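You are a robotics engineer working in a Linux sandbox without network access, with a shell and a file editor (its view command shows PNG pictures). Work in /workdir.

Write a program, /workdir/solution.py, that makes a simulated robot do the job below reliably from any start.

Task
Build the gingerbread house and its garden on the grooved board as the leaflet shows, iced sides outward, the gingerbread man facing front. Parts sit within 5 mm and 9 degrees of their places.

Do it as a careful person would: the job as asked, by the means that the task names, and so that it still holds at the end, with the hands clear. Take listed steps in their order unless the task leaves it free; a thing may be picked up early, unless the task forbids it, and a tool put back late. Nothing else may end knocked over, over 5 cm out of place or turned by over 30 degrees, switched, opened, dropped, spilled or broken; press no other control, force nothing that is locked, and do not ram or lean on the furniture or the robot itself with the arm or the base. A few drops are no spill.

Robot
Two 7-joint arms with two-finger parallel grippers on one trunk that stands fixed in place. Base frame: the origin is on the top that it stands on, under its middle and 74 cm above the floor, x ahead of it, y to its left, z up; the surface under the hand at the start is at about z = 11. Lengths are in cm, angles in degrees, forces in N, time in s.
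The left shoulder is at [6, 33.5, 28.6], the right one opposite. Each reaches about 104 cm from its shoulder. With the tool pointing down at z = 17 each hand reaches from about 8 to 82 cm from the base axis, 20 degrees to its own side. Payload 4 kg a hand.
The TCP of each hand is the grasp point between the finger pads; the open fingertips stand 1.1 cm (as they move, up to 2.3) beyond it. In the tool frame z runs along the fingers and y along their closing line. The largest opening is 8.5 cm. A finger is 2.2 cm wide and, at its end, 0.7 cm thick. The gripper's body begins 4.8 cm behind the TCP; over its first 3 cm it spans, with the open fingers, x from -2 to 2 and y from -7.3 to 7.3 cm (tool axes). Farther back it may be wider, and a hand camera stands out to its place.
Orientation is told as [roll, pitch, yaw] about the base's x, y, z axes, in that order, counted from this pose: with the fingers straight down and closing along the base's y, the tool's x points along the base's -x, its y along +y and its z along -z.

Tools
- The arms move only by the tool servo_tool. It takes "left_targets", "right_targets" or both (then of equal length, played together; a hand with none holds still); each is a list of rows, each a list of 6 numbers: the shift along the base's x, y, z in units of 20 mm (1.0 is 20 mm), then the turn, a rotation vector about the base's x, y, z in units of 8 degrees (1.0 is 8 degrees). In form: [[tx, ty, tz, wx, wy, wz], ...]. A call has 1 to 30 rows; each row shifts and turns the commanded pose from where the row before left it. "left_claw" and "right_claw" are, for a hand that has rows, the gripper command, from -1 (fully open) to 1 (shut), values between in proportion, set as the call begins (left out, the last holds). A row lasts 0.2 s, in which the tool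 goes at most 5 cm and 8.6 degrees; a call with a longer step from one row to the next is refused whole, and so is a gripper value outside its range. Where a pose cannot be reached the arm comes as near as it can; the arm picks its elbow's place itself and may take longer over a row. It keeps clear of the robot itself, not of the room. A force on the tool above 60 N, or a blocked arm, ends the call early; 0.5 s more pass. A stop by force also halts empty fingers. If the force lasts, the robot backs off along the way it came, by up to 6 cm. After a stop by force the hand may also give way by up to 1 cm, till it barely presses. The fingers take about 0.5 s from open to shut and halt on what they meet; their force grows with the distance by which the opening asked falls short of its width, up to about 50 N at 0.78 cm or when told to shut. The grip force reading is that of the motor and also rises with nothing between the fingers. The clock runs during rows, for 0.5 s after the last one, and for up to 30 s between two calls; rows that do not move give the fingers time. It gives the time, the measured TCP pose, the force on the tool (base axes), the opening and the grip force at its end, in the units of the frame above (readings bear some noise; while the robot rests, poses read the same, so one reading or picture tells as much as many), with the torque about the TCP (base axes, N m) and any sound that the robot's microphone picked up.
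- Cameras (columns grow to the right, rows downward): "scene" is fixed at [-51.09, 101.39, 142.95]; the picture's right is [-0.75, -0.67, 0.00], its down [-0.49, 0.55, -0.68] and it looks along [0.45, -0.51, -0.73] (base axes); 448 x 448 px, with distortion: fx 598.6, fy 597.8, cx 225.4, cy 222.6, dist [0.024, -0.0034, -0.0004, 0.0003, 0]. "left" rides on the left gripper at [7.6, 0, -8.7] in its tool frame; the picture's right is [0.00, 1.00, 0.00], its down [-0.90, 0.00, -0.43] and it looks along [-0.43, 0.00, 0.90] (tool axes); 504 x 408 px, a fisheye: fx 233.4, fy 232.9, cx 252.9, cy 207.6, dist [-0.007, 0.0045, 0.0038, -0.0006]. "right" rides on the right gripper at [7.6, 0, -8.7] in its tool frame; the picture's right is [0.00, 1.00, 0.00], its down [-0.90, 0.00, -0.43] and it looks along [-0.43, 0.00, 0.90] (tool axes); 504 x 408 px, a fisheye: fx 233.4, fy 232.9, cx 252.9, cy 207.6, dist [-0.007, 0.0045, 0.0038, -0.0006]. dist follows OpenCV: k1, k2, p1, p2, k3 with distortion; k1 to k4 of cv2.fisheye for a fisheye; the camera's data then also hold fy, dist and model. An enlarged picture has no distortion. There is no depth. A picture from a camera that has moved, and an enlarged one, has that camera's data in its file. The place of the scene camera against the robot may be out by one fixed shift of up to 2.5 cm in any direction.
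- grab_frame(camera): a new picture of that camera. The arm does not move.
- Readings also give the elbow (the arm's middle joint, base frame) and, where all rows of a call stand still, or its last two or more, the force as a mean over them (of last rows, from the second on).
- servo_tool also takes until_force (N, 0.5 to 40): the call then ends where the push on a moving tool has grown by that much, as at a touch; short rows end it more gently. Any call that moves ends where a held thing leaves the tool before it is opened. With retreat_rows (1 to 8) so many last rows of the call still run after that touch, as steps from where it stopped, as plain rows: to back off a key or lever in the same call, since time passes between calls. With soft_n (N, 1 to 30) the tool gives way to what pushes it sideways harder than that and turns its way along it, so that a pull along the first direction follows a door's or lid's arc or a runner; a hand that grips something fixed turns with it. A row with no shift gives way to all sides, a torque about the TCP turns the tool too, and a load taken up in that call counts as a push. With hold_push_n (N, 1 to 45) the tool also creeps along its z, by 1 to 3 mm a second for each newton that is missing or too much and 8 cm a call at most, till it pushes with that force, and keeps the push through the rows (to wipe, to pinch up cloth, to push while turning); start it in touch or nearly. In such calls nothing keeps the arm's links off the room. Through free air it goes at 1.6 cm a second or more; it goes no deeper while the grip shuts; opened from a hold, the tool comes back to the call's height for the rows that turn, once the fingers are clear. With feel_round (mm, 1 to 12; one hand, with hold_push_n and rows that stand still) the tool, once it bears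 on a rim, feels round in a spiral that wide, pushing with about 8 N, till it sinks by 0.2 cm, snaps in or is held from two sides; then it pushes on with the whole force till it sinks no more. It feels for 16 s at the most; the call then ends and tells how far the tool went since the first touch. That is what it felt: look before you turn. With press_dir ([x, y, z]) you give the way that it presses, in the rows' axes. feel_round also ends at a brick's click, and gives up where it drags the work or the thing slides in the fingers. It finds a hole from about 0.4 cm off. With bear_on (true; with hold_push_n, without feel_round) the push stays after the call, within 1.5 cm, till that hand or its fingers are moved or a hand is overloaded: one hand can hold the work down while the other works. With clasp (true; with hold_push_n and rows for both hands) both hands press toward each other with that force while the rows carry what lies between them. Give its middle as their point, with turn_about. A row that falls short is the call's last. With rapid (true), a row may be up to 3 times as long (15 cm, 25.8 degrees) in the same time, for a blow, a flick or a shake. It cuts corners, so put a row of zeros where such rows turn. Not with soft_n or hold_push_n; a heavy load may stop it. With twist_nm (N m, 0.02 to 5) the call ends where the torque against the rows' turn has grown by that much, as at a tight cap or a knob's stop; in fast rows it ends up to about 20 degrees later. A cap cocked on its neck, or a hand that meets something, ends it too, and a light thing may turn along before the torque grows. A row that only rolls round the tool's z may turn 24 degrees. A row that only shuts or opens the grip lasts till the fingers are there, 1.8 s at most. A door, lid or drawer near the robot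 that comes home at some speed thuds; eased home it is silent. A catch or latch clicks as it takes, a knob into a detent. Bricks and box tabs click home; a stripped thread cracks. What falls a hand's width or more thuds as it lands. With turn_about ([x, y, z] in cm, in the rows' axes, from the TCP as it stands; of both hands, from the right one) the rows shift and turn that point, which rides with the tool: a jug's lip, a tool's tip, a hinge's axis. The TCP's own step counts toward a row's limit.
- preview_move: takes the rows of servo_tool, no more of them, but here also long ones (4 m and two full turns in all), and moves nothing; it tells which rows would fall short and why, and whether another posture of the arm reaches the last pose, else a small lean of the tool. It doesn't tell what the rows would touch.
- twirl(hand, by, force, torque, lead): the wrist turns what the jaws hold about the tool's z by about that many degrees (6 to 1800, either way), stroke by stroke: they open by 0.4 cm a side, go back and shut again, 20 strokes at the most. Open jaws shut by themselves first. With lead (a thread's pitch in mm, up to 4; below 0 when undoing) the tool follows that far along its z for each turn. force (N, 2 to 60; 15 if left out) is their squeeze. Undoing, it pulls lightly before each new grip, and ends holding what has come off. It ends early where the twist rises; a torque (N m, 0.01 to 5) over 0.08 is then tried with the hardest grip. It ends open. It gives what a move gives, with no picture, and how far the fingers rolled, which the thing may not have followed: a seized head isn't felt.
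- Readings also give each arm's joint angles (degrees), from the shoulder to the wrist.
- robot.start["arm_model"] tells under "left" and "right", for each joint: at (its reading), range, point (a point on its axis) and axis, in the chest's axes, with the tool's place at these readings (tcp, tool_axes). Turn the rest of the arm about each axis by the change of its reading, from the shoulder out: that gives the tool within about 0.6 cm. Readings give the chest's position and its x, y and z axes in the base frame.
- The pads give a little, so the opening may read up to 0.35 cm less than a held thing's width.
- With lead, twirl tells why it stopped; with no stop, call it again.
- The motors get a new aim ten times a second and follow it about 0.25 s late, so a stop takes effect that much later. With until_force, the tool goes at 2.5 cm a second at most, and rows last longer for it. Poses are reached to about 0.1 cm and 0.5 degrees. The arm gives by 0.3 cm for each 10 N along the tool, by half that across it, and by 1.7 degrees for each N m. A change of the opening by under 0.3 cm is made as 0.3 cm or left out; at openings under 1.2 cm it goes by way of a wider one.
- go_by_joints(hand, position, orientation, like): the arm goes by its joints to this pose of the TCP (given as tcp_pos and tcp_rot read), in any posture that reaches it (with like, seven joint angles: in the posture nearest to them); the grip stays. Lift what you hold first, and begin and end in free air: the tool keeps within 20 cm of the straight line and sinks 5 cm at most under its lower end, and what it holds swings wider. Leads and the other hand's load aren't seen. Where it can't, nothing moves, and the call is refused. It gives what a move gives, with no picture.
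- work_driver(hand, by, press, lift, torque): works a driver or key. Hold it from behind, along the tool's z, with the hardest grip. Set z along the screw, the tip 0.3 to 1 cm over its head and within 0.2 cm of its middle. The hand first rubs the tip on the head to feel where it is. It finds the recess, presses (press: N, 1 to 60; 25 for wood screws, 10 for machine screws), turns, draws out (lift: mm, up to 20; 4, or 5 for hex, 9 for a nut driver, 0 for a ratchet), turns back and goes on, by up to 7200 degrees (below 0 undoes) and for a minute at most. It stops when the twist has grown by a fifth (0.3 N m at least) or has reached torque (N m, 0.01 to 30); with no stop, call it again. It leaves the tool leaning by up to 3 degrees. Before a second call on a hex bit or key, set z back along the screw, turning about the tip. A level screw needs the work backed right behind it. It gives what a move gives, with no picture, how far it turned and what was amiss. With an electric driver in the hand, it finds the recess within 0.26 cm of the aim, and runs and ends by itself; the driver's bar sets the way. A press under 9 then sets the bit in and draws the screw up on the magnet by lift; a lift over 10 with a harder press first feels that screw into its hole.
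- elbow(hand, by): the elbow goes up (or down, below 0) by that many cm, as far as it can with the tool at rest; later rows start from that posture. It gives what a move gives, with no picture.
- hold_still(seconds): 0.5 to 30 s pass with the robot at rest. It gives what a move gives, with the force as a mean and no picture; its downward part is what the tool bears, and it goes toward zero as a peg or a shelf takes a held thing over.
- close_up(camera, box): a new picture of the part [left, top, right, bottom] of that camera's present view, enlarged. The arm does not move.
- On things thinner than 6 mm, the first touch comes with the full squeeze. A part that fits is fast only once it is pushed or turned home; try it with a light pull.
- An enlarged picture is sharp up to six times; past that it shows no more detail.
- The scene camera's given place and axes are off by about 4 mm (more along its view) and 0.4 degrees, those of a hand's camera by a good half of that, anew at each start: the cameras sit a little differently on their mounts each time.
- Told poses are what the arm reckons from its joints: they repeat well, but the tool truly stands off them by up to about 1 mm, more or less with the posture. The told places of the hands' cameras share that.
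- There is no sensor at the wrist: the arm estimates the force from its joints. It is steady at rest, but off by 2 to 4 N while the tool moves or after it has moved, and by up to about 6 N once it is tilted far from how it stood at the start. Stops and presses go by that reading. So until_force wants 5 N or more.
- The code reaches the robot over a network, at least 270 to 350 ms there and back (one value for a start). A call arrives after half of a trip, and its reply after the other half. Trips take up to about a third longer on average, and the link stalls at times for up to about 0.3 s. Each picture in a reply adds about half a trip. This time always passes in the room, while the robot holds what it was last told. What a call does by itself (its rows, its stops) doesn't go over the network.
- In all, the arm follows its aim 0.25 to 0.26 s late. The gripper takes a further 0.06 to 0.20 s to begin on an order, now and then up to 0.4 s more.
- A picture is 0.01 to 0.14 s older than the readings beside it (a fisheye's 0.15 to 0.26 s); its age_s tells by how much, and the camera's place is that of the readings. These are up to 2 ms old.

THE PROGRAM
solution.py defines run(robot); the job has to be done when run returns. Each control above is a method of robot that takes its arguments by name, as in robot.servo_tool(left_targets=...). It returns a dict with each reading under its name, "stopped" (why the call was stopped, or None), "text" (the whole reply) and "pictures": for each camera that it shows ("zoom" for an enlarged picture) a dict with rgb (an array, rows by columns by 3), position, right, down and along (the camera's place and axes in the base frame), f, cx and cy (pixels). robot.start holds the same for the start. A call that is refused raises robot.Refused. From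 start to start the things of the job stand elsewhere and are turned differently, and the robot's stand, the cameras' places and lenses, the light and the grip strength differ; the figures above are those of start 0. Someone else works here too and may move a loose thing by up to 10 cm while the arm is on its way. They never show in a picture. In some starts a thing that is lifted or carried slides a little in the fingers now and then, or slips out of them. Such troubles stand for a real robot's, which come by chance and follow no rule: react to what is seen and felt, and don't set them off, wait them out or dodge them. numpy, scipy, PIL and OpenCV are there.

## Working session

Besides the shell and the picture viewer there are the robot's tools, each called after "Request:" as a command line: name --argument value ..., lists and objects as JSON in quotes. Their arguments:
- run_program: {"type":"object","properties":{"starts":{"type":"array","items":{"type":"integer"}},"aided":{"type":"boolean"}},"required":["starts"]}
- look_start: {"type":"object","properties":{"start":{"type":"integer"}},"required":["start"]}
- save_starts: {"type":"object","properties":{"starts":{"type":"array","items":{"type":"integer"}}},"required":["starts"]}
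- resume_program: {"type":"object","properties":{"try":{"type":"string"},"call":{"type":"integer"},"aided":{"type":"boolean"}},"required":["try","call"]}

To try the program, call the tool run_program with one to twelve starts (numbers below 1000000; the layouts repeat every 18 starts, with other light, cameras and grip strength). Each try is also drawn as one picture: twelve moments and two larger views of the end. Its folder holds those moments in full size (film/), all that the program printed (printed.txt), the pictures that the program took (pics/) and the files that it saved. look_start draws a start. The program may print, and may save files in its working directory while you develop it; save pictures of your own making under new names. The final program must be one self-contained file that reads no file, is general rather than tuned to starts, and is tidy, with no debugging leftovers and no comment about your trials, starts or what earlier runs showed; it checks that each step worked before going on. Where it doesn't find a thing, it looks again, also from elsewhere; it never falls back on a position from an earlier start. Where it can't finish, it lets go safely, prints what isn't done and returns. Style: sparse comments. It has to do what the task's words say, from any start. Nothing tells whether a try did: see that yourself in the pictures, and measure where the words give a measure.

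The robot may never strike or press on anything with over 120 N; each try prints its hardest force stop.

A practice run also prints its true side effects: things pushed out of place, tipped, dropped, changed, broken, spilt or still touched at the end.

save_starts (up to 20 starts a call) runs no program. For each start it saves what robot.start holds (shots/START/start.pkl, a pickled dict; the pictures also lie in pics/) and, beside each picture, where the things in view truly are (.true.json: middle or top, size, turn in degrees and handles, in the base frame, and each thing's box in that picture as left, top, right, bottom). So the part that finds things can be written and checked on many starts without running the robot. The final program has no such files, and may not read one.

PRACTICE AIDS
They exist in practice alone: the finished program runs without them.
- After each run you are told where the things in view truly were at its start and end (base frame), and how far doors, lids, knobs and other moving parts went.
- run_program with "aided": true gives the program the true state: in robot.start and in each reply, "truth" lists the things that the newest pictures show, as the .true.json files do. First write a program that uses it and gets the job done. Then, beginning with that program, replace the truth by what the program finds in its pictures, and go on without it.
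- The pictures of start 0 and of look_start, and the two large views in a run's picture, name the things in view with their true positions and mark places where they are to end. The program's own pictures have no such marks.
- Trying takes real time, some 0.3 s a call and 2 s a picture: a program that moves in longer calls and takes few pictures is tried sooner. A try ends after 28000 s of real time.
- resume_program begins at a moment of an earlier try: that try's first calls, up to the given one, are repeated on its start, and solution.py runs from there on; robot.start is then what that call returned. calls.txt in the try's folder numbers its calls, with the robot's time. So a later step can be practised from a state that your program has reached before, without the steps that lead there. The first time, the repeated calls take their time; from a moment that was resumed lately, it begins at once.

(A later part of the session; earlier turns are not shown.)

Request:
run_program --starts '[0,2,3,5,8,10,11,16]' --aided true

```text
start 0: the program ran to its end; ended at 317 s after 201 calls; force stops 0; side effects: none; picture: runs/013_start0/film.png
truly, at the start (base frame, cm): grooved board middle [37.9, 1.7, 0.9], turned -91.0 degrees; doorway gable middle [43.5, 28.5, 6.7], turned -90.0 degrees; plain gable middle [43.5, -26.5, 6.7], turned -90.0 degrees; biscuit door middle [38.5, 21.7, 3.1], turned -90.0 degrees; gingerbread man middle [38.5, -20.3, 3.9], turned -90.0 degrees; window wall middle [38.5, 31.7, 4.1], turned -90.0 degrees; lower tree half middle [33.5, 23.9, 4.3], turned -90.0 degrees; upper tree half middle [33.5, 33.1, 4.4], turned -90.0 degrees; biscuit fence middle [28.5, 32.5, 2.5], turned -90.0 degrees; candy post middle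 [15.1, 23.5, 3.2], turned -112.0 degrees; window wall middle [38.5, -29.7, 4.1], turned -90.0 degrees; lower tree half middle [33.5, -21.9, 4.3], turned -90.0 degrees; upper tree half middle [33.5, -31.1, 4.4], turned -90.0 degrees; biscuit fence middle [28.5, -30.5, 2.5], turned -90.0 degrees; candy post middle [17.4, 8.3, 3.2], turned 29.0 degrees; roof panel middle [36.2, 48.7, 1.3], turned -36.0 degrees
truly, at the end (base frame, cm): grooved board middle [37.9, 1.7, 0.9], turned -91.0 degrees; doorway gable middle [36.8, 1.8, 6.9], turned -91.0 degrees; plain gable middle [48.0, 1.5, 6.9], turned 89.0 degrees; biscuit door middle [34.6, 4.0, 3.3], turned 179.0 degrees; gingerbread man middle [38.5, -20.3, 3.9], turned -90.0 degrees; window wall middle [42.5, 6.8, 4.3], turned 179.0 degrees; lower tree half middle [33.5, 23.9, 4.3], turned -90.0 degrees; upper tree half middle [33.5, 33.1, 4.4], turned -90.0 degrees; biscuit fence middle [28.5, 32.5, 2.5], turned -90.0 degrees; window wall middle [42.3, -3.5, 4.3], turned -1.0 degrees; lower tree half middle [33.5, -21.9, 4.3], turned -90.0 degrees; upper tree half middle [33.5, -31.1, 4.4], turned -90.0 degrees; biscuit fence middle [28.5, -30.5, 2.5], turned -90.0 degrees; candy post middle [17.4, 8.3, 3.2], turned 29.0 degrees; roof panel middle [42.5, 5.9, 11.2], turned -91.0 degrees; roof panel middle [42.5, -2.7, 11.2], turned -91.0 degrees
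Not finished: nothing between the fingers
placed 7

start 2: the program ran to its end; ended at 300 s after 197 calls; force stops 0; side effects: none; picture: runs/013_start2/film.png
truly, at the start (base frame, cm): grooved board middle [30.0, 8.5, 0.9], turned -88.0 degrees; doorway gable middle [38.5, 38.5, 6.7], turned -90.0 degrees; plain gable middle [38.5, -16.5, 6.7], turned -90.0 degrees; biscuit door middle [33.5, 31.7, 3.1], turned -90.0 degrees; gingerbread man middle [33.5, -10.3, 3.9], turned -90.0 degrees; window wall middle [33.5, 41.7, 4.1], turned -90.0 degrees; lower tree half middle [28.5, 33.9, 4.3], turned -90.0 degrees; upper tree half middle [28.5, 43.1, 4.4], turned -90.0 degrees; biscuit fence middle [23.5, 42.5, 2.5], turned -90.0 degrees; candy post middle [15.9, 28.7, 3.2], turned -32.0 degrees; window wall middle [33.5, -19.7, 4.1], turned -90.0 degrees; lower tree half middle [28.5, -11.9, 4.3], turned -90.0 degrees; upper tree half middle [28.5, -21.1, 4.4], turned -90.0 degrees; biscuit fence middle [23.5, -20.5, 2.5], turned -90.0 degrees; candy post middle [51.8, -10.9, 3.2], turned -47.0 degrees; roof panel middle [17.9, 59.1, 1.3], turned 146.0 degrees
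truly, at the end (base frame, cm): grooved board middle [30.0, 8.5, 0.9], turned -88.0 degrees; doorway gable middle [28.4, 8.5, 6.9], turned -88.0 degrees; plain gable middle [40.5, 8.7, 7.4], turned 92.0 degrees; biscuit door middle [26.6, 10.7, 3.3], turned -178.0 degrees; gingerbread man middle [33.5, -10.3, 3.9], turned -90.0 degrees; window wall middle [34.5, 13.6, 4.3], turned -178.0 degrees; lower tree half middle [28.5, 33.9, 4.3], turned -90.0 degrees; upper tree half middle [28.5, 43.1, 4.4], turned -90.0 degrees; biscuit fence middle [23.5, 42.5, 2.5], turned -90.0 degrees; candy post middle [15.9, 28.7, 3.2], turned -32.0 degrees; window wall middle [34.7, 3.5, 4.3], turned 1.0 degrees; lower tree half middle [28.5, -11.9, 4.3], turned -90.0 degrees; upper tree half middle [28.5, -21.1, 4.4], turned -90.0 degrees; biscuit fence middle [23.5, -20.5, 2.5], turned -90.0 degrees; candy post middle [51.8, -10.9, 3.2], turned -47.0 degrees; roof panel middle [36.5, 21.4, 5.3], turned 155.0 degrees
Not finished: nothing between the fingers
placed 7

start 3: the program ran to its end; ended at 295 s after 192 calls; force stops 0; side effects: gb chimney broken; picture: runs/013_start3/film.png
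truly, at the start (base frame, cm): grooved board middle [33.6, 9.1, 0.9], turned -88.0 degrees; doorway gable middle [43.5, 38.5, 6.7], turned -90.0 degrees; plain gable middle [43.5, -16.5, 6.7], turned -90.0 degrees; biscuit door middle [38.5, 31.7, 3.1], turned -90.0 degrees; gingerbread man middle [38.5, -10.3, 3.9], turned -90.0 degrees; window wall middle [38.5, 41.7, 4.1], turned -90.0 degrees; lower tree half middle [33.5, 33.9, 4.3], turned -90.0 degrees; upper tree half middle [33.5, 43.1, 4.4], turned -90.0 degrees; biscuit fence middle [28.5, 42.5, 2.5], turned -90.0 degrees; candy post middle [45.9, 28.2, 3.2], turned -32.0 degrees; window wall middle [38.5, -19.7, 4.1], turned -90.0 degrees; lower tree half middle [33.5, -11.9, 4.3], turned -90.0 degrees; upper tree half middle [33.5, -21.1, 4.4], turned -90.0 degrees; biscuit fence middle [28.5, -20.5, 2.5], turned -90.0 degrees; candy post middle [55.7, -16.7, 3.2], turned -8.0 degrees; roof panel middle [33.7, 59.6, 1.3], turned 75.0 degrees
truly, at the end (base frame, cm): grooved board middle [33.6, 9.1, 0.9], turned -88.0 degrees; doorway gable middle [32.4, 9.1, 6.9], turned -88.0 degrees; plain gable middle [44.1, 9.5, 6.9], turned 92.0 degrees; biscuit door middle [30.1, 11.2, 3.3], turned -178.0 degrees; gingerbread man middle [38.5, -10.3, 3.9], turned -90.0 degrees; window wall middle [37.9, 14.4, 4.3], turned -178.0 degrees; lower tree half middle [33.5, 33.9, 4.3], turned -90.0 degrees; upper tree half middle [33.5, 43.1, 4.4], turned -90.0 degrees; biscuit fence middle [28.5, 42.5, 2.5], turned -90.0 degrees; candy post middle [45.9, 28.2, 3.2], turned -32.0 degrees; lower tree half middle [33.5, -11.9, 4.3], turned -90.0 degrees; upper tree half middle [33.5, -21.1, 4.4], turned -90.0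 degrees; biscuit fence middle [28.5, -20.5, 2.5], turned -90.0 degrees; candy post middle [55.7, -16.7, 3.2], turned -8.0 degrees; roof panel middle [38.0, 13.6, 11.2], turned 92.0 degrees; roof panel middle [38.0, 5.0, 11.2], turned 92.0 degrees
Not finished: stopped in row 2 (right hand): the held thing left the tool; the commanded pose is now the measured one
placed 7

start 5: the program ran to its end; ended at 631 s after 410 calls; force stops 0; side effects: gb post1 is still touched; picture: runs/013_start5/film.png
truly, at the start (base frame, cm): grooved board middle [32.6, 12.4, 0.9], turned -84.0 degrees; doorway gable middle [43.5, 38.5, 6.7], turned -90.0 degrees; plain gable middle [43.5, -16.5, 6.7], turned -90.0 degrees; biscuit door middle [38.5, 31.7, 3.1], turned -90.0 degrees; gingerbread man middle [38.5, -10.3, 3.9], turned -90.0 degrees; window wall middle [38.5, 41.7, 4.1], turned -90.0 degrees; lower tree half middle [33.5, 33.9, 4.3], turned -90.0 degrees; upper tree half middle [33.5, 43.1, 4.4], turned -90.0 degrees; biscuit fence middle [28.5, 42.5, 2.5], turned -90.0 degrees; candy post middle [42.4, 48.9, 3.2], turned -118.0 degrees; window wall middle [38.5, -19.7, 4.1], turned -90.0 degrees; lower tree half middle [33.5, -11.9, 4.3], turned -90.0 degrees; upper tree half middle [33.5, -21.1, 4.4], turned -90.0 degrees; biscuit fence middle [28.5, -20.5, 2.5], turned -90.0 degrees; candy post middle [14.5, -14.1, 3.2], turned -88.0 degrees; roof panel middle [39.2, 61.2, 1.3], turned 44.0 degrees
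truly, at the end (base frame, cm): grooved board middle [32.6, 12.4, 0.9], turned -84.0 degrees; doorway gable middle [31.5, 12.3, 6.9], turned -85.0 degrees; biscuit door middle [29.0, 14.2, 3.3], turned -174.0 degrees; gingerbread man middle [27.0, 7.7, 4.1], turned -84.0 degrees; window wall middle [36.6, 17.9, 4.3], turned -174.0 degrees; lower tree half middle [26.8, 22.5, 4.5], turned -84.0 degrees; upper tree half middle [26.8, 22.5, 5.8], turned -174.0 degrees; biscuit fence middle [21.0, 19.8, 2.7], turned 96.0 degrees; candy post middle [21.6, 14.0, 3.8], turned 156.0 degrees; window wall middle [37.9, 4.0, 2.2], turned 4.0 degrees; lower tree half middle [28.8, 1.4, 4.5], turned -85.0 degrees; upper tree half middle [28.8, 1.4, 5.8], turned -176.0 degrees; biscuit fence middle [22.7, 2.9, 2.7], turned -84.0 degrees; candy post middle [14.5, -14.1, 3.2], turned -88.0 degrees; roof panel middle [37.0, 17.1, 11.2], turned -85.0 degrees; roof panel middle [37.1, 8.5, 11.2], turned 95.0 degrees
Not finished: stopped in row 2 (right hand): the held thing left the tool; the commanded pose is now the measured one
placed 16

start 8: the program ran to its end; ended at 651 s after 424 calls; force stops 0; side effects: none; picture: runs/013_start8/film.png
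truly, at the start (base frame, cm): grooved board middle [33.7, 8.8, 0.9], turned -90.0 degrees; doorway gable middle [43.5, 38.5, 6.7], turned -90.0 degrees; plain gable middle [43.5, -16.5, 6.7], turned -90.0 degrees; biscuit door middle [38.5, 31.7, 3.1], turned -90.0 degrees; gingerbread man middle [38.5, -10.3, 3.9], turned -90.0 degrees; window wall middle [38.5, 41.7, 4.1], turned -90.0 degrees; lower tree half middle [33.5, 33.9, 4.3], turned -90.0 degrees; upper tree half middle [33.5, 43.1, 4.4], turned -90.0 degrees; biscuit fence middle [28.5, 42.5, 2.5], turned -90.0 degrees; candy post middle [15.5, 39.8, 3.2], turned 168.0 degrees; window wall middle [38.5, -19.7, 4.1], turned -90.0 degrees; lower tree half middle [33.5, -11.9, 4.3], turned -90.0 degrees; upper tree half middle [33.5, -21.1, 4.4], turned -90.0 degrees; biscuit fence middle [28.5, -20.5, 2.5], turned -90.0 degrees; candy post middle [21.4, -9.0, 3.2], turned 32.0 degrees; roof panel middle [27.4, 60.8, 1.3], turned -65.0 degrees
truly, at the end (base frame, cm): grooved board middle [33.7, 8.8, 0.9], turned -90.0 degrees; doorway gable middle [32.5, 8.8, 6.9], turned -90.0 degrees; plain gable middle [44.1, 8.9, 6.9], turned 90.0 degrees; biscuit door middle [30.3, 11.0, 3.3], turned 180.0 degrees; gingerbread man middle [27.7, 4.6, 4.1], turned -89.0 degrees; window wall middle [38.1, 13.8, 4.3], turned -180.0 degrees; lower tree half middle [28.8, 19.4, 4.5], turned -89.0 degrees; upper tree half middle [28.8, 19.4, 5.8], turned -178.0 degrees; biscuit fence middle [22.8, 17.3, 2.7], turned 90.0 degrees; candy post middle [22.9, 11.4, 3.8], turned 46.0 degrees; window wall middle [38.2, 3.7, 4.3], turned 0.0 degrees; lower tree half middle [28.9, -1.8, 4.5], turned -90.0 degrees; upper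 tree half middle [28.9, -1.8, 5.8], turned 179.0 degrees; biscuit fence middle [22.9, 0.2, 2.7], turned -90.0 degrees; candy post middle [22.9, 6.1, 3.8], turned 33.0 degrees; roof panel middle [38.2, 13.1, 11.2], turned -90.0 degrees
placed 17

start 10: the program ran to its end; ended at 670 s after 428 calls; force stops 0; side effects: none; picture: runs/013_start10/film.png
truly, at the start (base frame, cm): grooved board middle [32.7, 0.8, 0.9], turned -95.0 degrees; doorway gable middle [38.5, 28.5, 6.7], turned -90.0 degrees; plain gable middle [38.5, -26.5, 6.7], turned -90.0 degrees; biscuit door middle [33.5, 21.7, 3.1], turned -90.0 degrees; gingerbread man middle [33.5, -20.3, 3.9], turned -90.0 degrees; window wall middle [33.5, 31.7, 4.1], turned -90.0 degrees; lower tree half middle [28.5, 23.9, 4.3], turned -90.0 degrees; upper tree half middle [28.5, 33.1, 4.4], turned -90.0 degrees; biscuit fence middle [23.5, 32.5, 2.5], turned -90.0 degrees; candy post middle [42.3, 21.9, 3.2], turned -157.0 degrees; window wall middle [33.5, -29.7, 4.1], turned -90.0 degrees; lower tree half middle [28.5, -21.9, 4.3], turned -90.0 degrees; upper tree half middle [28.5, -31.1, 4.4], turned -90.0 degrees; biscuit fence middle [23.5, -30.5, 2.5], turned -90.0 degrees; candy post middle [11.8, -13.0, 3.2], turned -120.0 degrees; roof panel middle [33.4, 47.0, 1.3], turned -111.0 degrees
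truly, at the end (base frame, cm): grooved board middle [32.7, 0.8, 0.9], turned -95.0 degrees; doorway gable middle [31.5, 0.4, 8.4], turned -95.0 degrees; plain gable middle [42.9, -0.1, 6.9], turned 85.0 degrees; biscuit door middle [29.5, 3.3, 3.3], turned 175.0 degrees; gingerbread man middle [26.3, -2.9, 4.1], turned -95.0 degrees; window wall middle [37.6, 5.5, 4.3], turned 175.0 degrees; lower tree half middle [28.8, 11.7, 4.5], turned -94.0 degrees; upper tree half middle [27.0, -9.3, 5.8], turned 174.0 degrees; biscuit fence middle [21.2, -6.8, 2.7], turned 85.0 degrees; candy post middle [22.1, 4.4, 3.8], turned 168.0 degrees; window wall middle [35.9, -8.7, 2.2], turned -1.0 degrees; lower tree half middle [27.0, -9.3, 4.5], turned -95.0 degrees; upper tree half middle [29.4, 20.3, 1.9], turned -1.0 degrees; biscuit fence middle [24.5, 10.0, 2.2], turned 85.0 degrees; candy post middle [21.7, -1.0, 3.8], turned -125.0 degrees; roof panel middle [37.9, 4.6, 12.0], turned -89.0 degrees
placed 17

start 11: the program ran to its end; ended at 621 s after 404 calls; force stops 0; side effects: gb door broken; picture: runs/013_start11/film.png
truly, at the start (base frame, cm): grooved board middle [37.4, 6.7, 0.9], turned -97.0 degrees; doorway gable middle [43.5, 33.5, 6.7], turned -90.0 degrees; plain gable middle [43.5, -21.5, 6.7], turned -90.0 degrees; biscuit door middle [38.5, 26.7, 3.1], turned -90.0 degrees; gingerbread man middle [38.5, -15.3, 3.9], turned -90.0 degrees; window wall middle [38.5, 36.7, 4.1], turned -90.0 degrees; lower tree half middle [33.5, 28.9, 4.3], turned -90.0 degrees; upper tree half middle [33.5, 38.1, 4.4], turned -90.0 degrees; biscuit fence middle [28.5, 37.5, 2.5], turned -90.0 degrees; candy post middle [50.4, 37.4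, 3.2], turned 50.0 degrees; window wall middle [38.5, -24.7, 4.1], turned -90.0 degrees; lower tree half middle [33.5, -16.9, 4.3], turned -90.0 degrees; upper tree half middle [33.5, -26.1, 4.4], turned -90.0 degrees; biscuit fence middle [28.5, -25.5, 2.5], turned -90.0 degrees; candy post middle [43.1, -34.5, 3.2], turned 72.0 degrees; roof panel middle [21.0, 53.2, 1.3], turned 104.0 degrees
truly, at the end (base frame, cm): grooved board middle [37.4, 6.7, 0.9], turned -97.0 degrees; doorway gable middle [36.2, 6.8, 6.9], turned -97.0 degrees; plain gable middle [47.5, 5.5, 6.9], turned 83.0 degrees; biscuit door middle [-860.1, 444.7, -6071.3], turned 172.0 degrees; gingerbread man middle [31.0, 3.2, 4.1], turned -97.0 degrees; window wall middle [42.4, 11.3, 4.3], turned 173.0 degrees; lower tree half middle [33.9, 17.7, 4.5], turned -96.0 degrees; upper tree half middle [33.9, 17.8, 5.8], turned 174.0 degrees; biscuit fence middle [27.6, 16.4, 2.7], turned 83.0 degrees; candy post middle [27.0, 10.6, 3.8], turned 14.0 degrees; window wall middle [41.2, 1.0, 4.3], turned -7.0 degrees; lower tree half middle [31.4, -3.3, 4.5], turned -97.0 degrees; upper tree half middle [31.4, -3.3, 5.8], turned 172.0 degrees; biscuit fence middle [25.7, -0.5, 2.7], turned -97.0 degrees; candy post middle [26.4, 5.3, 3.8], turned 125.0 degrees; roof panel middle [42.3, 10.4, 11.2], turned 84.0 degrees
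placed 17

start 16: the program ran to its end; ended at 84 s after 43 calls; force stops 0; side effects: gb back broken; gb back is still touched; gb wall1 is still touched; picture: runs/013_start16/film.png
truly, at the start (base frame, cm): grooved board middle [37.9, -9.7, 0.9], turned -91.0 degrees; doorway gable middle [43.5, 18.5, 6.7], turned -90.0 degrees; plain gable middle [43.5, -36.5, 6.7], turned -90.0 degrees; biscuit door middle [38.5, 11.7, 3.1], turned -90.0 degrees; gingerbread man middle [38.5, -30.3, 3.9], turned -90.0 degrees; window wall middle [38.5, 21.7, 4.1], turned -90.0 degrees; lower tree half middle [33.5, 13.9, 4.3], turned -90.0 degrees; upper tree half middle [33.5, 23.1, 4.4], turned -90.0 degrees; biscuit fence middle [28.5, 22.5, 2.5], turned -90.0 degrees; candy post middle [55.6, 22.1, 3.2], turned 136.0 degrees; window wall middle [38.5, -39.7, 4.1], turned -90.0 degrees; lower tree half middle [33.5, -31.9, 4.3], turned -90.0 degrees; upper tree half middle [33.5, -41.1, 4.4], turned -90.0 degrees; biscuit fence middle [28.5, -40.5, 2.5], turned -90.0 degrees; candy post middle [21.7, -25.1, 3.2], turned 42.0 degrees; roof panel middle [21.9, 36.3, 1.3], turned -79.0 degrees
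truly, at the end (base frame, cm): grooved board middle [37.9, -9.7, 0.9], turned -91.0 degrees; doorway gable middle [43.5, 18.5, 6.7], turned -90.0 degrees; plain gable middle [31.6, -9.2, 23.9], turned 0.0 degrees; biscuit door middle [38.5, 11.7, 3.1], turned -90.0 degrees; gingerbread man middle [38.3, -30.3, 3.9], turned -90.0 degrees; window wall middle [38.5, 21.7, 4.1], turned -90.0 degrees; lower tree half middle [33.5, 13.9, 4.3], turned -90.0 degrees; upper tree half middle [33.5, 23.1, 4.4], turned -90.0 degrees; biscuit fence middle [28.5, 22.5, 2.5], turned -90.0 degrees; candy post middle [55.6, 22.1, 3.2], turned 136.0 degrees; window wall middle [31.4, -9.6, 20.7], turned 0.0 degrees; lower tree half middle [33.5, -31.9, 4.3], turned -90.0 degrees; upper tree half middle [33.5, -41.1, 4.4], turned -90.0 degrees; biscuit fence middle [28.5, -40.5, 2.5], turned -90.0 degrees; candy post middle [21.7, -25.1, 3.2], turned 42.0 degrees; roof panel middle [21.9, 36.3, 1.3], turned -79.0 degrees
Not finished: the part is not seen in the fingers
placed 1
```

```bash
cd /workdir; for s in 0 2 3 5 8 10 11 16; do echo "start $s: $(grep -E ' grip ' runs/013_start$s/notes.txt | awk '{printf "%s/%s ", $4,$5}')"; done; cut -c1-170 runs/013_start16/notes.txt
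```

```text
start 0: 0.68/3.0N 0.68/2.6N 0.72/3.9N 0.68/3.8N 0.68/4.1N 2.09/6.6N 2.09/6.5N 2.56/0.1N 2.56/0.0N 2.48/0.0N 2.36/0.1N 
start 2: 0.67/3.6N 0.67/3.2N 0.67/3.2N 0.67/3.4N 0.72/4.2N 2.09/6.0N 2.09/6.6N 2.64/0.0N 2.52/0.1N 2.44/0.0N 2.44/0.1N 
start 3: 0.68/3.5N 0.68/3.3N 0.68/4.0N 0.68/3.4N 0.73/3.7N 2.08/7.3N 2.03/6.9N 
start 5: 0.67/3.8N 0.67/3.5N 0.67/3.0N 0.67/3.8N 0.67/4.2N 2.08/6.3N 2.08/6.4N 2.75/7.1N 0.67/3.6N 0.67/4.2N 0.67/3.2N 0.67/4.2N 1.99/8.0N 0.67/4.9N 0.71/4.4N 2.48/0.1N 1.64/8.4N 
start 8: 0.68/3.1N 0.68/2.5N 0.68/3.3N 0.68/3.4N 0.68/3.6N 2.08/5.8N 2.08/6.0N 2.81/5.4N 0.68/3.3N 0.68/3.0N 0.68/2.9N 0.68/2.7N 2.00/6.7N 0.68/3.7N 0.68/3.6N 1.64/4.0N 1.64/4.3N 
start 10: 0.68/3.4N 0.68/3.0N 0.68/3.7N 0.68/3.2N 0.68/2.9N 2.09/5.6N 2.09/6.1N 2.75/5.3N 0.68/3.3N 0.68/3.6N 0.68/2.5N 0.68/2.5N 2.00/7.8N 0.68/3.2N 0.68/3.7N 1.67/4.4N 2.24/0.1N 1.67/7.2N 
start 11: 0.68/3.3N 0.68/3.2N 0.68/3.9N 0.68/3.3N 0.68/3.8N 2.07/6.5N 2.03/6.2N 2.75/5.6N 0.68/3.7N 0.68/4.3N 0.68/3.4N 0.68/3.5N 1.99/7.7N 0.72/4.0N 0.68/4.0N 1.67/4.0N 1.67/4.6N 
start 16: 0.68/3.2N 1.08/22.8N 
11 30s plan == plain gable right g(0.0 -0.0 11.7) z(-0.00 0.00 -1.00) at (43 -36) to (0.0 10.1) j(-4 3 16 107 -13 75 -67)
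13 37s again (-0.08 -0.03 0.00)(0.0 0.0 -0.2) T plain gab(0.23 0.17 0.05) y0 t0
15 41s grip 0.68 3.2N F(0.9 1.5 1.2)
18 47s register right 697/697 (0.06 -0.10 -0.10)(-0.0 -0.1 0.0)
19 47s register left 724/724 (0.17 0.10 0.00)(-0.0 0.1 -0.1)
20 47s inspect 153/191 (0.08 -0.08 -0.10)(-0.3 -0.2 0.3) sd(0.02 0.05 0.02) T plain gab(0.03 0.04 0.05) y-0 t0 g0.68/3.4
22 54s register right 565/565 (0.05 -0.11 0.01)(0.0 0.1 0.0)
23 54s register left 616/616 (0.17 0.10 -0.01)(-0.1 0.1 -0.1)
24 54s hover 189/231 (-0.04 0.01 -0.06)(-0.3 0.1 -0.3) sd(0.04 0.02 0.03) T plain gab(0.12 0.02 0.24) y1 t1 g0.68/4.1
25 57s steer (-0.01 -0.16 -0.08)(-0.1 -0.0 0.1) F(-0.6 1.0 -0.3) 
26 58s steer (-0.01 -0.02 0.02)(-0.1 -0.0 0.1) F(0.9 0.9 0.9) 
27 60s lowered (0.07 0.03 0.24)(0.2 0.3 0.1) F(-0.7 1.3 4.2) 
28 60s register right 540/540 (0.04 -0.09 -0.04)(0.1 0.2 0.0)
29 60s register left 601/601 (0.17 0.10 -0.01)(-0.0 0.1 -0.1)
30 60s seated 137/182 (0.07 0.15 0.95)(0.6 0.0 -0.1) sd(0.05 0.05 0.03) T plain gab(0.03 0.01 0.20) y0 t1 g0.68/4.6
32 64s register right 578/580 (0.05 -0.11 -0.00)(-0.0 0.1 0.1)
33 64s register left 604/604 (0.17 0.10 -0.01)(-0.0 0.1 -0.1)
34 64s released 114/197 (-0.22 0.04 0.39)(1.7 1.6 0.6) sd(0.10 0.06 0.16) T plain gab(-0.08 -0.01 0.77) y-0 t3 g1.57/0.0
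34 64s plan == wall right g(0.0 -0.0 7.4) z(-0.00 0.00 -1.00) at (38 -39) to (5.2 4.5) j(14 34 -23 91 14 58 48)
36 72s again (0.03 0.03 0.00)(0.0 0.0 0.0) T window wa(0.32 -0.04 -0.00) y0 t4
38 76s grip 1.08 22.8N F(-3.7 3.4 25.6)
41 82s register right 579/591 (0.09 -0.11 -0.06)(0.0 -0.1 -0.0)
42 82s register left 604/604 (0.18 0.10 -0.01)(-0.0 0.1 -0.1)
43 82s inspect 58/157 (0.00 0.60 0.24)(5.5 4.7 -0.2) sd(0.04 0.04 0.14) T window wa(0.44 -0.12 -1.14) y0 t2 g1.04/20.2
```

View /workdir/runs/013_start8/film.png

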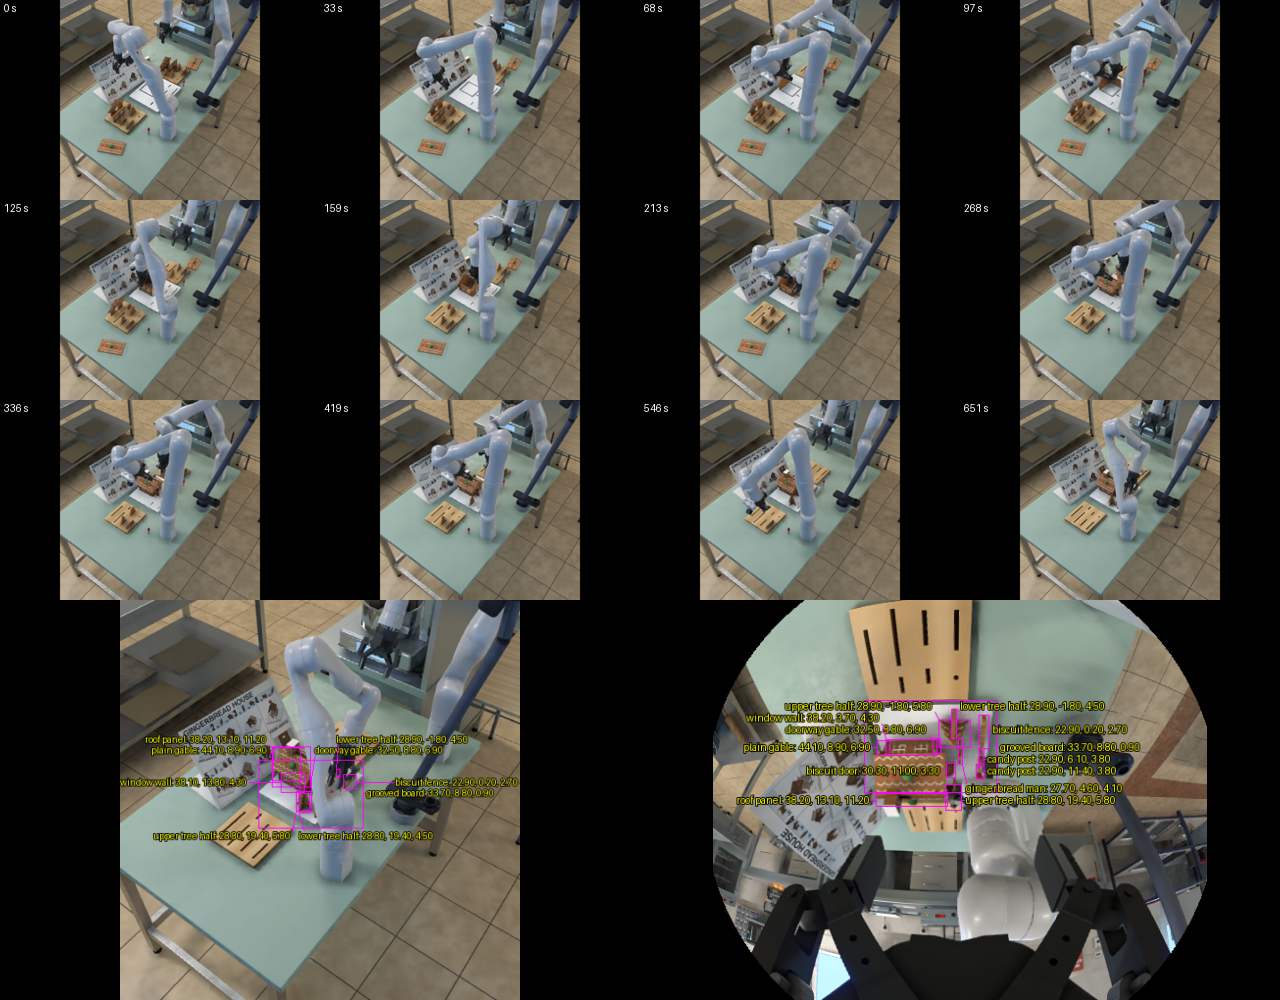

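```bash
cd /workdir; grep -vE 'register|grip' runs/013_start8/notes.txt | sed -E 's/ sd\([^)]*\)//; s/-0\.00/0.00/g; s/0\.([0-9])/.\1/g; s/ j\(.*//' | cut -d' ' -f1,3- | cut -c1-130
```

```text
11 plan == plain gable right g(.0 -.0 11.7) z(.00 .00 -1.00) at (44 -16) to (-.0 1.1)
13 again (.02 -.09 .00)(.0 .0 -.4) T plain gab(.22 -.03 .05) y-0 t0
20 inspect 177/207 (.10 -.02 -.15)(-.4 .4 .2) T plain gab(-.02 -.11 .03) y0 t0 g.68/3.0
24 hover 172/211 (-.02 .00 -.05)(-.2 .1 -.1) T plain gab(.12 -.10 .11) y-0 t1 g.68/2.9
25 steer (-.02 .11 -.08)(.4 -.1 -.1) F(-1.5 1.0 -1.6) 
26 steer (-.03 -.02 .02)(-.3 .0 -.1) F(-.2 .4 -1.5) 
27 steer (.03 -.10 -.03)(-.3 .0 .4) F(-1.7 .7 -1.1) 
28 lowered (.00 .10 .01)(.4 -.1 -.1) F(-1.4 -.6 .0) 
31 seated 136/158 (.15 -.05 .39)(-.1 -.3 .1) T plain gab(.09 -.13 .16) y-0 t0 g.68/2.7
35 released 168/227 (.04 .03 -.12)(.4 -.6 .3) T plain gab(-.06 -.11 .17) y-1 t0 g1.56/.0
35 plan == wall right g(.0 -.0 7.4) z(.00 .00 -1.00) at (39 -19) to (5.2 4.5)
37 again (.04 .04 .00)(.0 .0 .2) T window wa(.18 -.07 .00) y-0 t0
44 inspect 160/197 (.09 -.18 -.11)(-1.5 -.2 .1) T window wa(-.13 -.13 .04) y0 t0 g.68/3.0
48 hover 109/113 (.00 .00 -.02)(-.1 -.3 .2) T window wa(-.15 -.20 .12) y-1 t2 g.68/3.1
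49 steer (.03 -.17 -.01)(-.1 -.4 .2) F(-.9 .6 -1.0) 
50 steer (-.05 .06 -.01)(.0 .3 -.3) F(-1.2 .1 -1.9) 
51 steer (-.02 -.01 -.02)(.1 .3 .2) F(-1.3 -.7 -2.2) 
52 lowered (-.03 .05 .10)(.0 -.4 .2) F(-1.9 -.2 3.8) 
55 seated 44/48 (-.06 .14 .20)(-.3 -.2 .4) T window wa(-.06 -.21 1.00) y-1 t1 g.68/3.0
59 released 85/90 (-.11 .09 -.10)(.9 .2 .3) T window wa(.02 -.19 .10) y-1 t0 g1.56/.0
59 plan == wall left g(-3.0 .0 7.4) z(.00 .00 -1.00) at (39 42) to (-5.2 4.5)
61 again (.25 .18 .00)(.0 .0 .1) T window wa(-.36 -.22 .00) y-0 t0
68 inspect 123/157 (-.27 -.19 -.14)(-1.6 .4 -.5) T window wa(.10 -.10 -.01) y1 t0 g.68/3.0
72 hover 112/118 (-.11 -.01 -.03)(-.0 .2 .2) T window wa(.12 -.25 .12) y1 t1 g.68/3.2
73 steer (.03 -.08 .06)(.0 .2 .1) F(-.1 .5 -.6) 
74 steer (-.04 .01 -.06)(.0 .2 .1) F(-.2 -.6 -.8) 
75 steer (.06 .00 .03)(-.1 -.5 .1) F(.4 -.1 -.5) 
76 lowered (.02 -.03 .08)(.0 -.0 -.3) F(.0 .4 1.0) 
79 seated 37/64 (.04 .04 .14)(-.0 .3 -.1) T window wa(.14 -.27 1.06) y-0 t2 g.68/2.9
83 released 101/124 (.07 .13 -.10)(-2.8 .0 -.2) T window wa(-.13 -.15 .10) y-0 t4 g1.56/.1
83 plan == doorway gable left g(.0 -.0 11.7) z(.00 .00 -1.00) at (44 38) to (-.0 -1.1)
85 again (-.29 -.21 .00)(.0 .0 .0) T doorway g(-.06 -.02 .05) y-0 t0
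92 inspect 189/240 (.05 .14 -.04)(1.2 .2 -.7) T doorway g(.03 -.11 .02) y1 t1 g.68/2.6
96 hover 103/144 (-.02 .00 -.01)(-.2 -.0 .6) T doorway g(-.09 -.14 .08) y-0 t1 g.68/2.8
97 steer (.01 -.01 .03)(-.0 -.0 .1) F(-.6 .3 -.2) 
98 steer (-.05 -.01 -.02)(-.0 -.0 -.0) F(-.5 -.3 -.5) 
99 steer (.01 .04 -.04)(-.0 -.0 .1) F(-1.0 -1.1 -.6) 
100 steer (.01 .01 .05)(-.0 -.0 .1) F(-1.0 -1.4 -1.1) 
103 hover 105/129 (.02 -.19 -.07)(-.9 .0 .0) T doorway g(-.11 -.07 .13) y-0 t2 g.68/2.9
104 steer (.04 -.06 .01)(.1 -.5 -.4) F(-.7 -.5 -.7) 
105 steer (-.06 -.05 .02)(-.1 .2 .2) F(-.3 .4 .1) 
106 steer (-.06 -.05 .03)(-.1 .2 .1) F(-.3 .4 .2) 
107 lowered (.03 .09 .00)(.2 -.2 .1) F(-1.0 .6 .3) 
110 seated 89/103 (.18 .09 -.11)(-.0 -1.8 -.0) T doorway g(.02 -.10 .26) y-0 t1 g.68/3.2
114 released 151/175 (.24 .07 -.09)(.3 -.8 -.2) T doorway g(-.14 -.15 .14) y-0 t0 g1.56/.2
114 plan == door right g(.3 .0 5.0) z(-.26 .00 -.97) at (39 32) to (-2.2 -3.4)
116 again (-.18 -.08 .00)(.0 .0 -.1) T biscuit d(.11 .05 .05) y0 t0
123 inspect 35/48 (-.05 -.11 .08)(-.7 .0 .8) T biscuit d(.05 -.12 -.14) y-1 t15 g.68/3.4
127 hover 21/27 (.09 .07 .02)(-.1 .1 -.1) T biscuit d(-.09 -.07 -.08) y-1 t1 g.68/3.5
128 steer (.03 .09 .07)(.2 .2 .0) F(-1.5 .4 -1.0) 
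129 steer (.04 -.01 -.02)(-.2 -.1 .1) F(.7 .5 -.8) 
130 lowered (.00 .03 .04)(-.2 -.1 .1) F(-.6 .3 .6) 
133 seated 3/3 (.02 -.02 .10)(-.2 -.0 .1) T biscuit d(-.09 -.03 -.05) y-0 t1 g.68/3.2
137 released 32/38 (.01 .06 -.15)(.2 .6 1.1) T biscuit d(-.06 -.02 .20) y-1 t0 g1.56/.1
137 plan == roof left g(-.0 -.4 3.4) z(.00 .21 -.98) at (27 61) to (-3.5 4.5)
139 again (.00 .02 .00)(.0 .0 -.2) T roof pane(-.10 .02 .15) y-180 t0
146 inspect 156/265 (.15 .07 -.14)(-.3 4.2 .2) T roof pane(.17 -.08 .31) y-179 t12 g2.08/6.1
150 hover 102/152 (-.01 -.02 .04)(-.3 -3.0 -.1) T roof pane(.06 -.01 .39) y180 t36 g2.08/5.7
151 steer (.07 -.07 .08)(-.5 .0 -.0) F(-1.1 -.1 -1.9) 
152 steer (.03 .03 .02)(.1 .4 -.2) F(-1.3 -.3 -1.4) 
153 steer (-.02 -.02 -.02)(.4 -.1 .0) F(-.7 -.4 -1.4) 
154 lowered (-.09 .03 .04)(.0 -.1 .4) F(-.6 .6 -1.2) 
157 seated 157/177 (-.22 -.30 .08)(-.2 -1.0 -.2) T roof pane(.03 -.33 .22) y-179 t39 g2.08/6.0
161 released 147/162 (.01 -.30 .03)(-.2 -.6 -1.0) T roof pane(-.03 -.33 .10) y-178 t40 g3.04/.0
161 plan == roof right g(.5 -.5 3.4) z(-.24 .24 -.94) at (29 -36) to (3.5 4.5)
163 again (-.10 .01 .00)(.0 .0 .0)
170 inspect 218/251 (-.12 -.27 -.08)(1.0 -.9 .2) g2.03/5.9
174 hover 85/157 (.08 -.02 -.29)(-.6 2.3 -.4) g2.03/4.5
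175 steer (-.10 -.04 .05)(-.1 .0 .2) F(-1.3 .2 -1.4) 
176 steer (.04 .01 .04)(-.1 .0 .2) F(-1.0 .5 -1.3) 
177 steer (.02 .02 -.02)(.3 -.0 -.2) F(-1.3 .2 -1.3) 
178 lowered (-.03 -.03 .05)(-.0 -.0 .0) F(-1.5 -2.2 2.1) 
181 seated 88/103 (-.24 .48 -.30)(-.5 -3.3 -.3) g2.03/4.5
185 released 88/91 (-.01 .39 -.13)(-.2 -1.0 .5) g2.99/.1
185 plan == chimney right g(-.0 .0 5.1) z(.00 .00 -1.00) at (61 -15) to (.0 7.5)
187 again (.02 .02 .00)(.0 .0 1.5)
194 inspect 59/74 (-.09 -.06 .03)(1.7 .2 -3.4) g2.81/5.2
198 hover 8/16 (.00 -.01 -.01)(-.0 -.0 .0) g2.81/4.9
199 steer (.09 -.02 .00)(.1 .1 .2) F(-.8 -.3 .4) 
200 steer (-.04 -.01 -.01)(.1 .1 .2) F(-1.6 -.5 -2.0) 
201 lowered (-.01 .08 .11)(-.2 -.2 -.3) F(.0 .8 1.8) 
204 seated 2/3 (-.17 .29 .17)(-.4 -.2 .1) g2.76/5.1
208 released 15/17 (.01 .21 .00)(-.2 .4 3.2) g3.72/.0
208 plan == lower tree right g(-.0 .0 7.6) z(.00 .00 -1.00) at (34 -12) to (1.6 -4.8)
210 again (-.05 -.04 .00)(.0 .0 -.0) T lower tre(.21 .00 .00) y-0 t0
217 inspect 99/118 (.03 .07 -.20)(.4 .2 2.2) T lower tre(-.11 -.11 -.03) y-2 t1 g.68/3.8
221 hover 58/71 (.03 .01 .03)(.1 .0 .2) T lower tre(.09 -.16 .03) y-2 t1 g.68/3.3
222 steer (.09 .00 .00)(.1 -.1 .2) F(-1.0 .3 -.6) 
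223 steer (.00 -.05 -.01)(.1 -.1 -.3) F(-1.0 .7 -.2) 
224 steer (.10 .01 -.03)(-.1 .1 .0) F(-2.0 -.1 -.8) 
225 lowered (-.09 .00 .08)(.1 .1 .2) F(.8 1.0 -.5) 
228 seated 43/46 (.08 .08 .10)(.9 1.0 .1) T lower tre(-.27 -.13 .21) y-2 t2 g.68/3.7
232 released 58/62 (.03 -.04 -.05)(.0 -.1 -.7) T lower tre(-.04 -.07 .05) y0 t1 g1.56/.1
232 plan == lower tree left g(.3 -.0 8.1) z(-.26 .00 -.97) at (33 34) to (-1.6 -4.8)
234 again (.09 .05 .00)(.0 .0 -.0) T lower tre(.03 .00 .00) y0 t0
241 inspect 96/108 (.16 -.02 -.12)(-.1 -1.0 -2.2) T lower tre(-.01 -.14 .04) y2 t15 g.68/2.5
245 hover 86/113 (-.03 .05 .03)(.3 -.1 -.5) T lower tre(-.02 -.18 .11) y3 t1 g.68/3.5
246 steer (-.07 -.06 .01)(-.0 -.2 -.2) F(.8 1.4 .1) 
247 steer (-.02 .06 .01)(.3 .1 .3) F(.6 -.3 -1.3) 
248 steer (-.04 -.03 .00)(-.4 .2 .2) F(.0 -.3 -1.3) 
249 lowered (.03 -.01 .91)(-.0 -.3 -.2) F(.3 -.3 -.2) stopped in row 5 (left hand): the force on the tool changed by as much as wa
252 seated 67/73 (-.17 .05 1.03)(.7 -1.5 -.0) T lower tre(.25 -.10 .27) y3 t2 g.68/3.5
256 released 139/146 (.17 .00 -.24)(.1 1.5 -.7) T lower tre(-.29 -.08 .24) y0 t0 g1.56/.1
256 plan == upper tree right g(-.0 .0 9.1) z(.00 .00 -1.00) at (34 -21) to (1.6 -4.8)
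258 again (-.02 -.02 .00)(.0 .0 -.2) T upper tre(.23 -.01 .00) y-0 t0
265 inspect 143/148 (-.06 .06 .09)(.5 .8 1.7) T upper tre(.00 -.13 -.08) y-2 t1 g.68/3.2
269 hover 31/34 (.07 -.02 .00)(-.1 .0 -.1) T upper tre(-.04 -.07 .00) y-1 t1 g.68/2.7
270 steer (-.03 .11 .04)(.0 .1 .0) F(-.9 .8 .1) 
271 steer (.04 .03 .03)(.0 .1 -.5) F(-.7 .3 -.5) 
272 steer (-.04 -.03 -.08)(.0 .1 .0) F(-.8 .4 .1) 
273 lowered (-.06 -.04 .08)(.0 -.0 .0) F(.0 -.4 -.8) 
276 seated 46/51 (-.15 -.10 .17)(.6 .5 -.3) T upper tre(.02 -.13 -.07) y-1 t1 g.68/2.7
280 released 36/36 (-.02 -.02 -.28)(-.1 .1 -.9) T upper tre(.00 -.13 .18) y-0 t0 g1.56/.0
280 plan == upper tree left g(-.0 .0 9.1) z(.00 .00 -1.00) at (34 43) to (-1.6 -4.8)
282 again (.22 .04 .00)(.0 .0 .1) T upper tre(-.19 -.05 .00) y-0 t0
289 inspect 119/130 (-.17 -.04 -.01)(-.6 1.4 -2.5) T upper tre(-.03 -.11 -.04) y2 t0 g.68/2.9
293 hover 35/38 (-.01 .03 .00)(.2 -.1 .1) T upper tre(-.02 -.13 -.03) y3 t1 g.68/2.5
294 steer (.01 -.13 -.03)(.1 -.2 -.0) F(-.5 -.4 -.3) 
295 steer (.08 .07 .08)(.1 -.2 -.0) F(-.8 .4 -.2) 
296 steer (-.06 -.05 -.04)(-.2 .2 -.1) F(-.5 .5 .2) 
297 lowered (-.02 -.03 -.01)(-.2 .2 -.1) F(-1.1 1.4 1.2) 
300 seated 41/63 (-.07 .06 -.18)(1.9 -.5 -.8) T upper tre(.16 -.10 .08) y3 t1 g.68/3.3
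304 released 60/67 (-.04 .15 -.13)(1.9 .0 1.8) T upper tre(-.04 -.13 .04) y-0 t0 g1.56/.1
304 plan == man right g(.0 .0 7.8) z(.00 .00 -1.00) at (39 -10) to (4.2 -6.0)
306 again (-.06 -.05 .00)(.0 .0 -.0) T gingerbre(.29 .05 .00) y-0 t0
313 inspect 46/64 (-.05 .13 .23)(-.0 2.0 -1.5) T gingerbre(-.07 -.08 -.20) y2 t2 g2.00/6.5
317 hover 39/52 (.01 -.08 -.01)(-.0 .1 .1) T gingerbre(.00 -.05 -.14) y2 t4 g2.00/7.2
318 steer (.07 .07 -.04)(.2 -.2 -.3) F(-.7 .7 .2) 
319 steer (-.05 -.05 .00)(-.1 .2 .2) F(-1.0 .2 -1.4) 
320 steer (.08 .00 .00)(-.2 -.3 .2) F(-.8 -.4 -1.0) 
321 lowered (-.06 .03 .12)(.0 .0 -.2) F(-2.2 1.0 1.3) 
324 seated 20/21 (-.10 -.04 -.03)(-.9 .2 .1) T gingerbre(-.14 -.09 .13) y1 t2 g2.00/7.0
328 released 59/65 (-.11 -.04 -.16)(-.3 .4 -.6) T gingerbre(.06 -.05 .16) y1 t0 g2.89/.0
328 plan == fence right g(-.3 .0 4.5) z(.26 .00 -.97) at (28 -20) to (8.5 -1.8)
330 again (.09 .14 .00)(.0 .0 .2) T biscuit f(.20 -.09 .00) y-0 t0
337 inspect 91/107 (.01 .11 -.10)(1.6 -.3 .5) T biscuit f(-.14 -.18 -.04) y-1 t15 g.68/3.8
341 hover 36/55 (.02 -.05 .02)(-.2 .0 .1) T biscuit f(.15 -.12 .06) y-1 t2 g.68/3.3
342 steer (.04 .01 -.03)(.1 .2 .1) F(-.9 .4 -.1) 
343 steer (-.01 -.02 -.06)(.4 -.2 .1) F(-.1 -.5 .4) 
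344 steer (.05 -.02 .04)(-.4 -.1 .0) F(-.4 .9 -.8) 
345 lowered (-.06 .05 -.04)(-.0 .1 .1) F(-1.0 .0 .8) 
348 seated 28/28 (-.05 .02 .03)(-.7 .6 -.1) T biscuit f(.08 -.15 .17) y-0 t1 g.68/3.7
352 released 56/56 (-.01 .00 -.07)(-.1 .5 -.7) T biscuit f(.04 -.11 .07) y0 t0 g1.56/.1
352 plan == fence left g(-2.9 .0 4.4) z(.26 .00 -.97) at (29 42) to (-8.5 -1.8)
354 again (.12 -.02 .00)(.0 .0 -.0) T biscuit f(-.32 -.03 .00) y-0 t0
361 inspect 63/78 (-.22 -.25 -.14)(-4.9 -.1 -2.8) T biscuit f(.08 -.17 .17) y3 t15 g.68/3.4
365 hover 9/22 (.01 .01 .00)(-.0 .0 .1) T biscuit f(-.03 -.24 .12) y3 t5 g.68/3.2
366 steer (.03 -.04 .05)(.2 -.0 .1) F(.5 .6 -.7) 
367 steer (-.06 .01 .02)(-.1 .4 -.4) F(.6 .0 .3) 
368 steer (.00 -.05 -.07)(-.2 -.2 .1) F(-2.2 .4 .5) 
369 lowered (.03 .01 .56)(.2 -.0 .1) F(.0 .6 -.4) stopped in row 5 (left hand): the force on the tool changed by as much as was as
372 seated 8/11 (-.01 .00 .59)(-.2 -.0 1.4) T biscuit f(-.06 -.10 .91) y1 t5 g.68/3.6
376 released 31/40 (-.03 -.03 -.11)(-.2 .5 .2) T biscuit f(-.06 -.13 .11) y-1 t0 g1.56/.0
376 plan == post right g(.2 .3 6.5) z(-.13 -.22 -.97) at (22 -9) to (2.7 -1.8)
378 again (-.12 -.01 .00)(.0 .0 .1) T candy pos(.04 .02 .05) y32 t0
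385 inspect 47/53 (.03 .14 .00)(-.3 -.5 .0) T candy pos(.00 -.15 -.06) y33 t15 g1.64/3.7
389 hover 17/28 (-.04 -.06 .07)(.2 -.1 .0) T candy pos(.00 -.09 .17) y32 t1 g1.64/4.3
390 steer (.07 -.02 -.02)(.2 -.2 .1) F(-2.0 .3 -1.2) 
391 steer (-.04 .06 -.02)(-.0 .2 .0) F(-.6 .1 -.4) 
392 steer (-.01 -.05 .07)(-.0 .2 .0) F(-.5 -.1 -1.5) 
393 lowered (.01 -.01 -.06)(.1 -.2 .1) F(-.3 .0 -.3) 
396 seated 13/39 (-.12 .05 .10)(-.6 .1 .1) T candy pos(.02 .04 .05) y33 t1 g1.64/4.2
400 released 25/49 (.02 .05 .08)(.1 1.0 .0) T candy pos(-.01 -.14 -.03) y33 t0 g2.60/.2
400 plan == post left g(.6 .4 6.4) z(-.43 -.25 -.87) at (16 40) to (-2.7 -1.8)
402 again (-.40 -.06 .00)(.0 .0 -.0) T candy pos(-.21 .16 .05) y168 t0
409 inspect 44/52 (-.03 -.13 .18)(-1.4 2.0 .0) T candy pos(-.04 -.16 .04) y166 t28 g1.64/3.9
413 hover 7/17 (.01 -.01 -.01)(.0 .0 .0) T candy pos(-.08 -.10 .08) y167 t0 g1.64/3.6
414 steer (-.12 .04 .03)(.0 .1 -.1) F(-.3 1.2 .5) 
415 steer (.10 -.05 .01)(.0 .1 .5) F(-.3 .4 .2) 
416 steer (.01 .01 .00)(-.1 -.3 -.1) F(.8 1.4 -.1) 
417 lowered (-.01 .05 .05)(.0 .1 .0) F(.5 1.2 .9) 
420 seated 1/2 (.11 .09 -.08)(.1 .4 -.0) T candy pos(-.21 -.05 .23) y167 t0 g1.64/3.9
424 released 6/12 (-.02 .06 -.01)(-.4 -.3 -.0) T candy pos(.04 -.13 .06) y166 t0 g2.60/.1
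```

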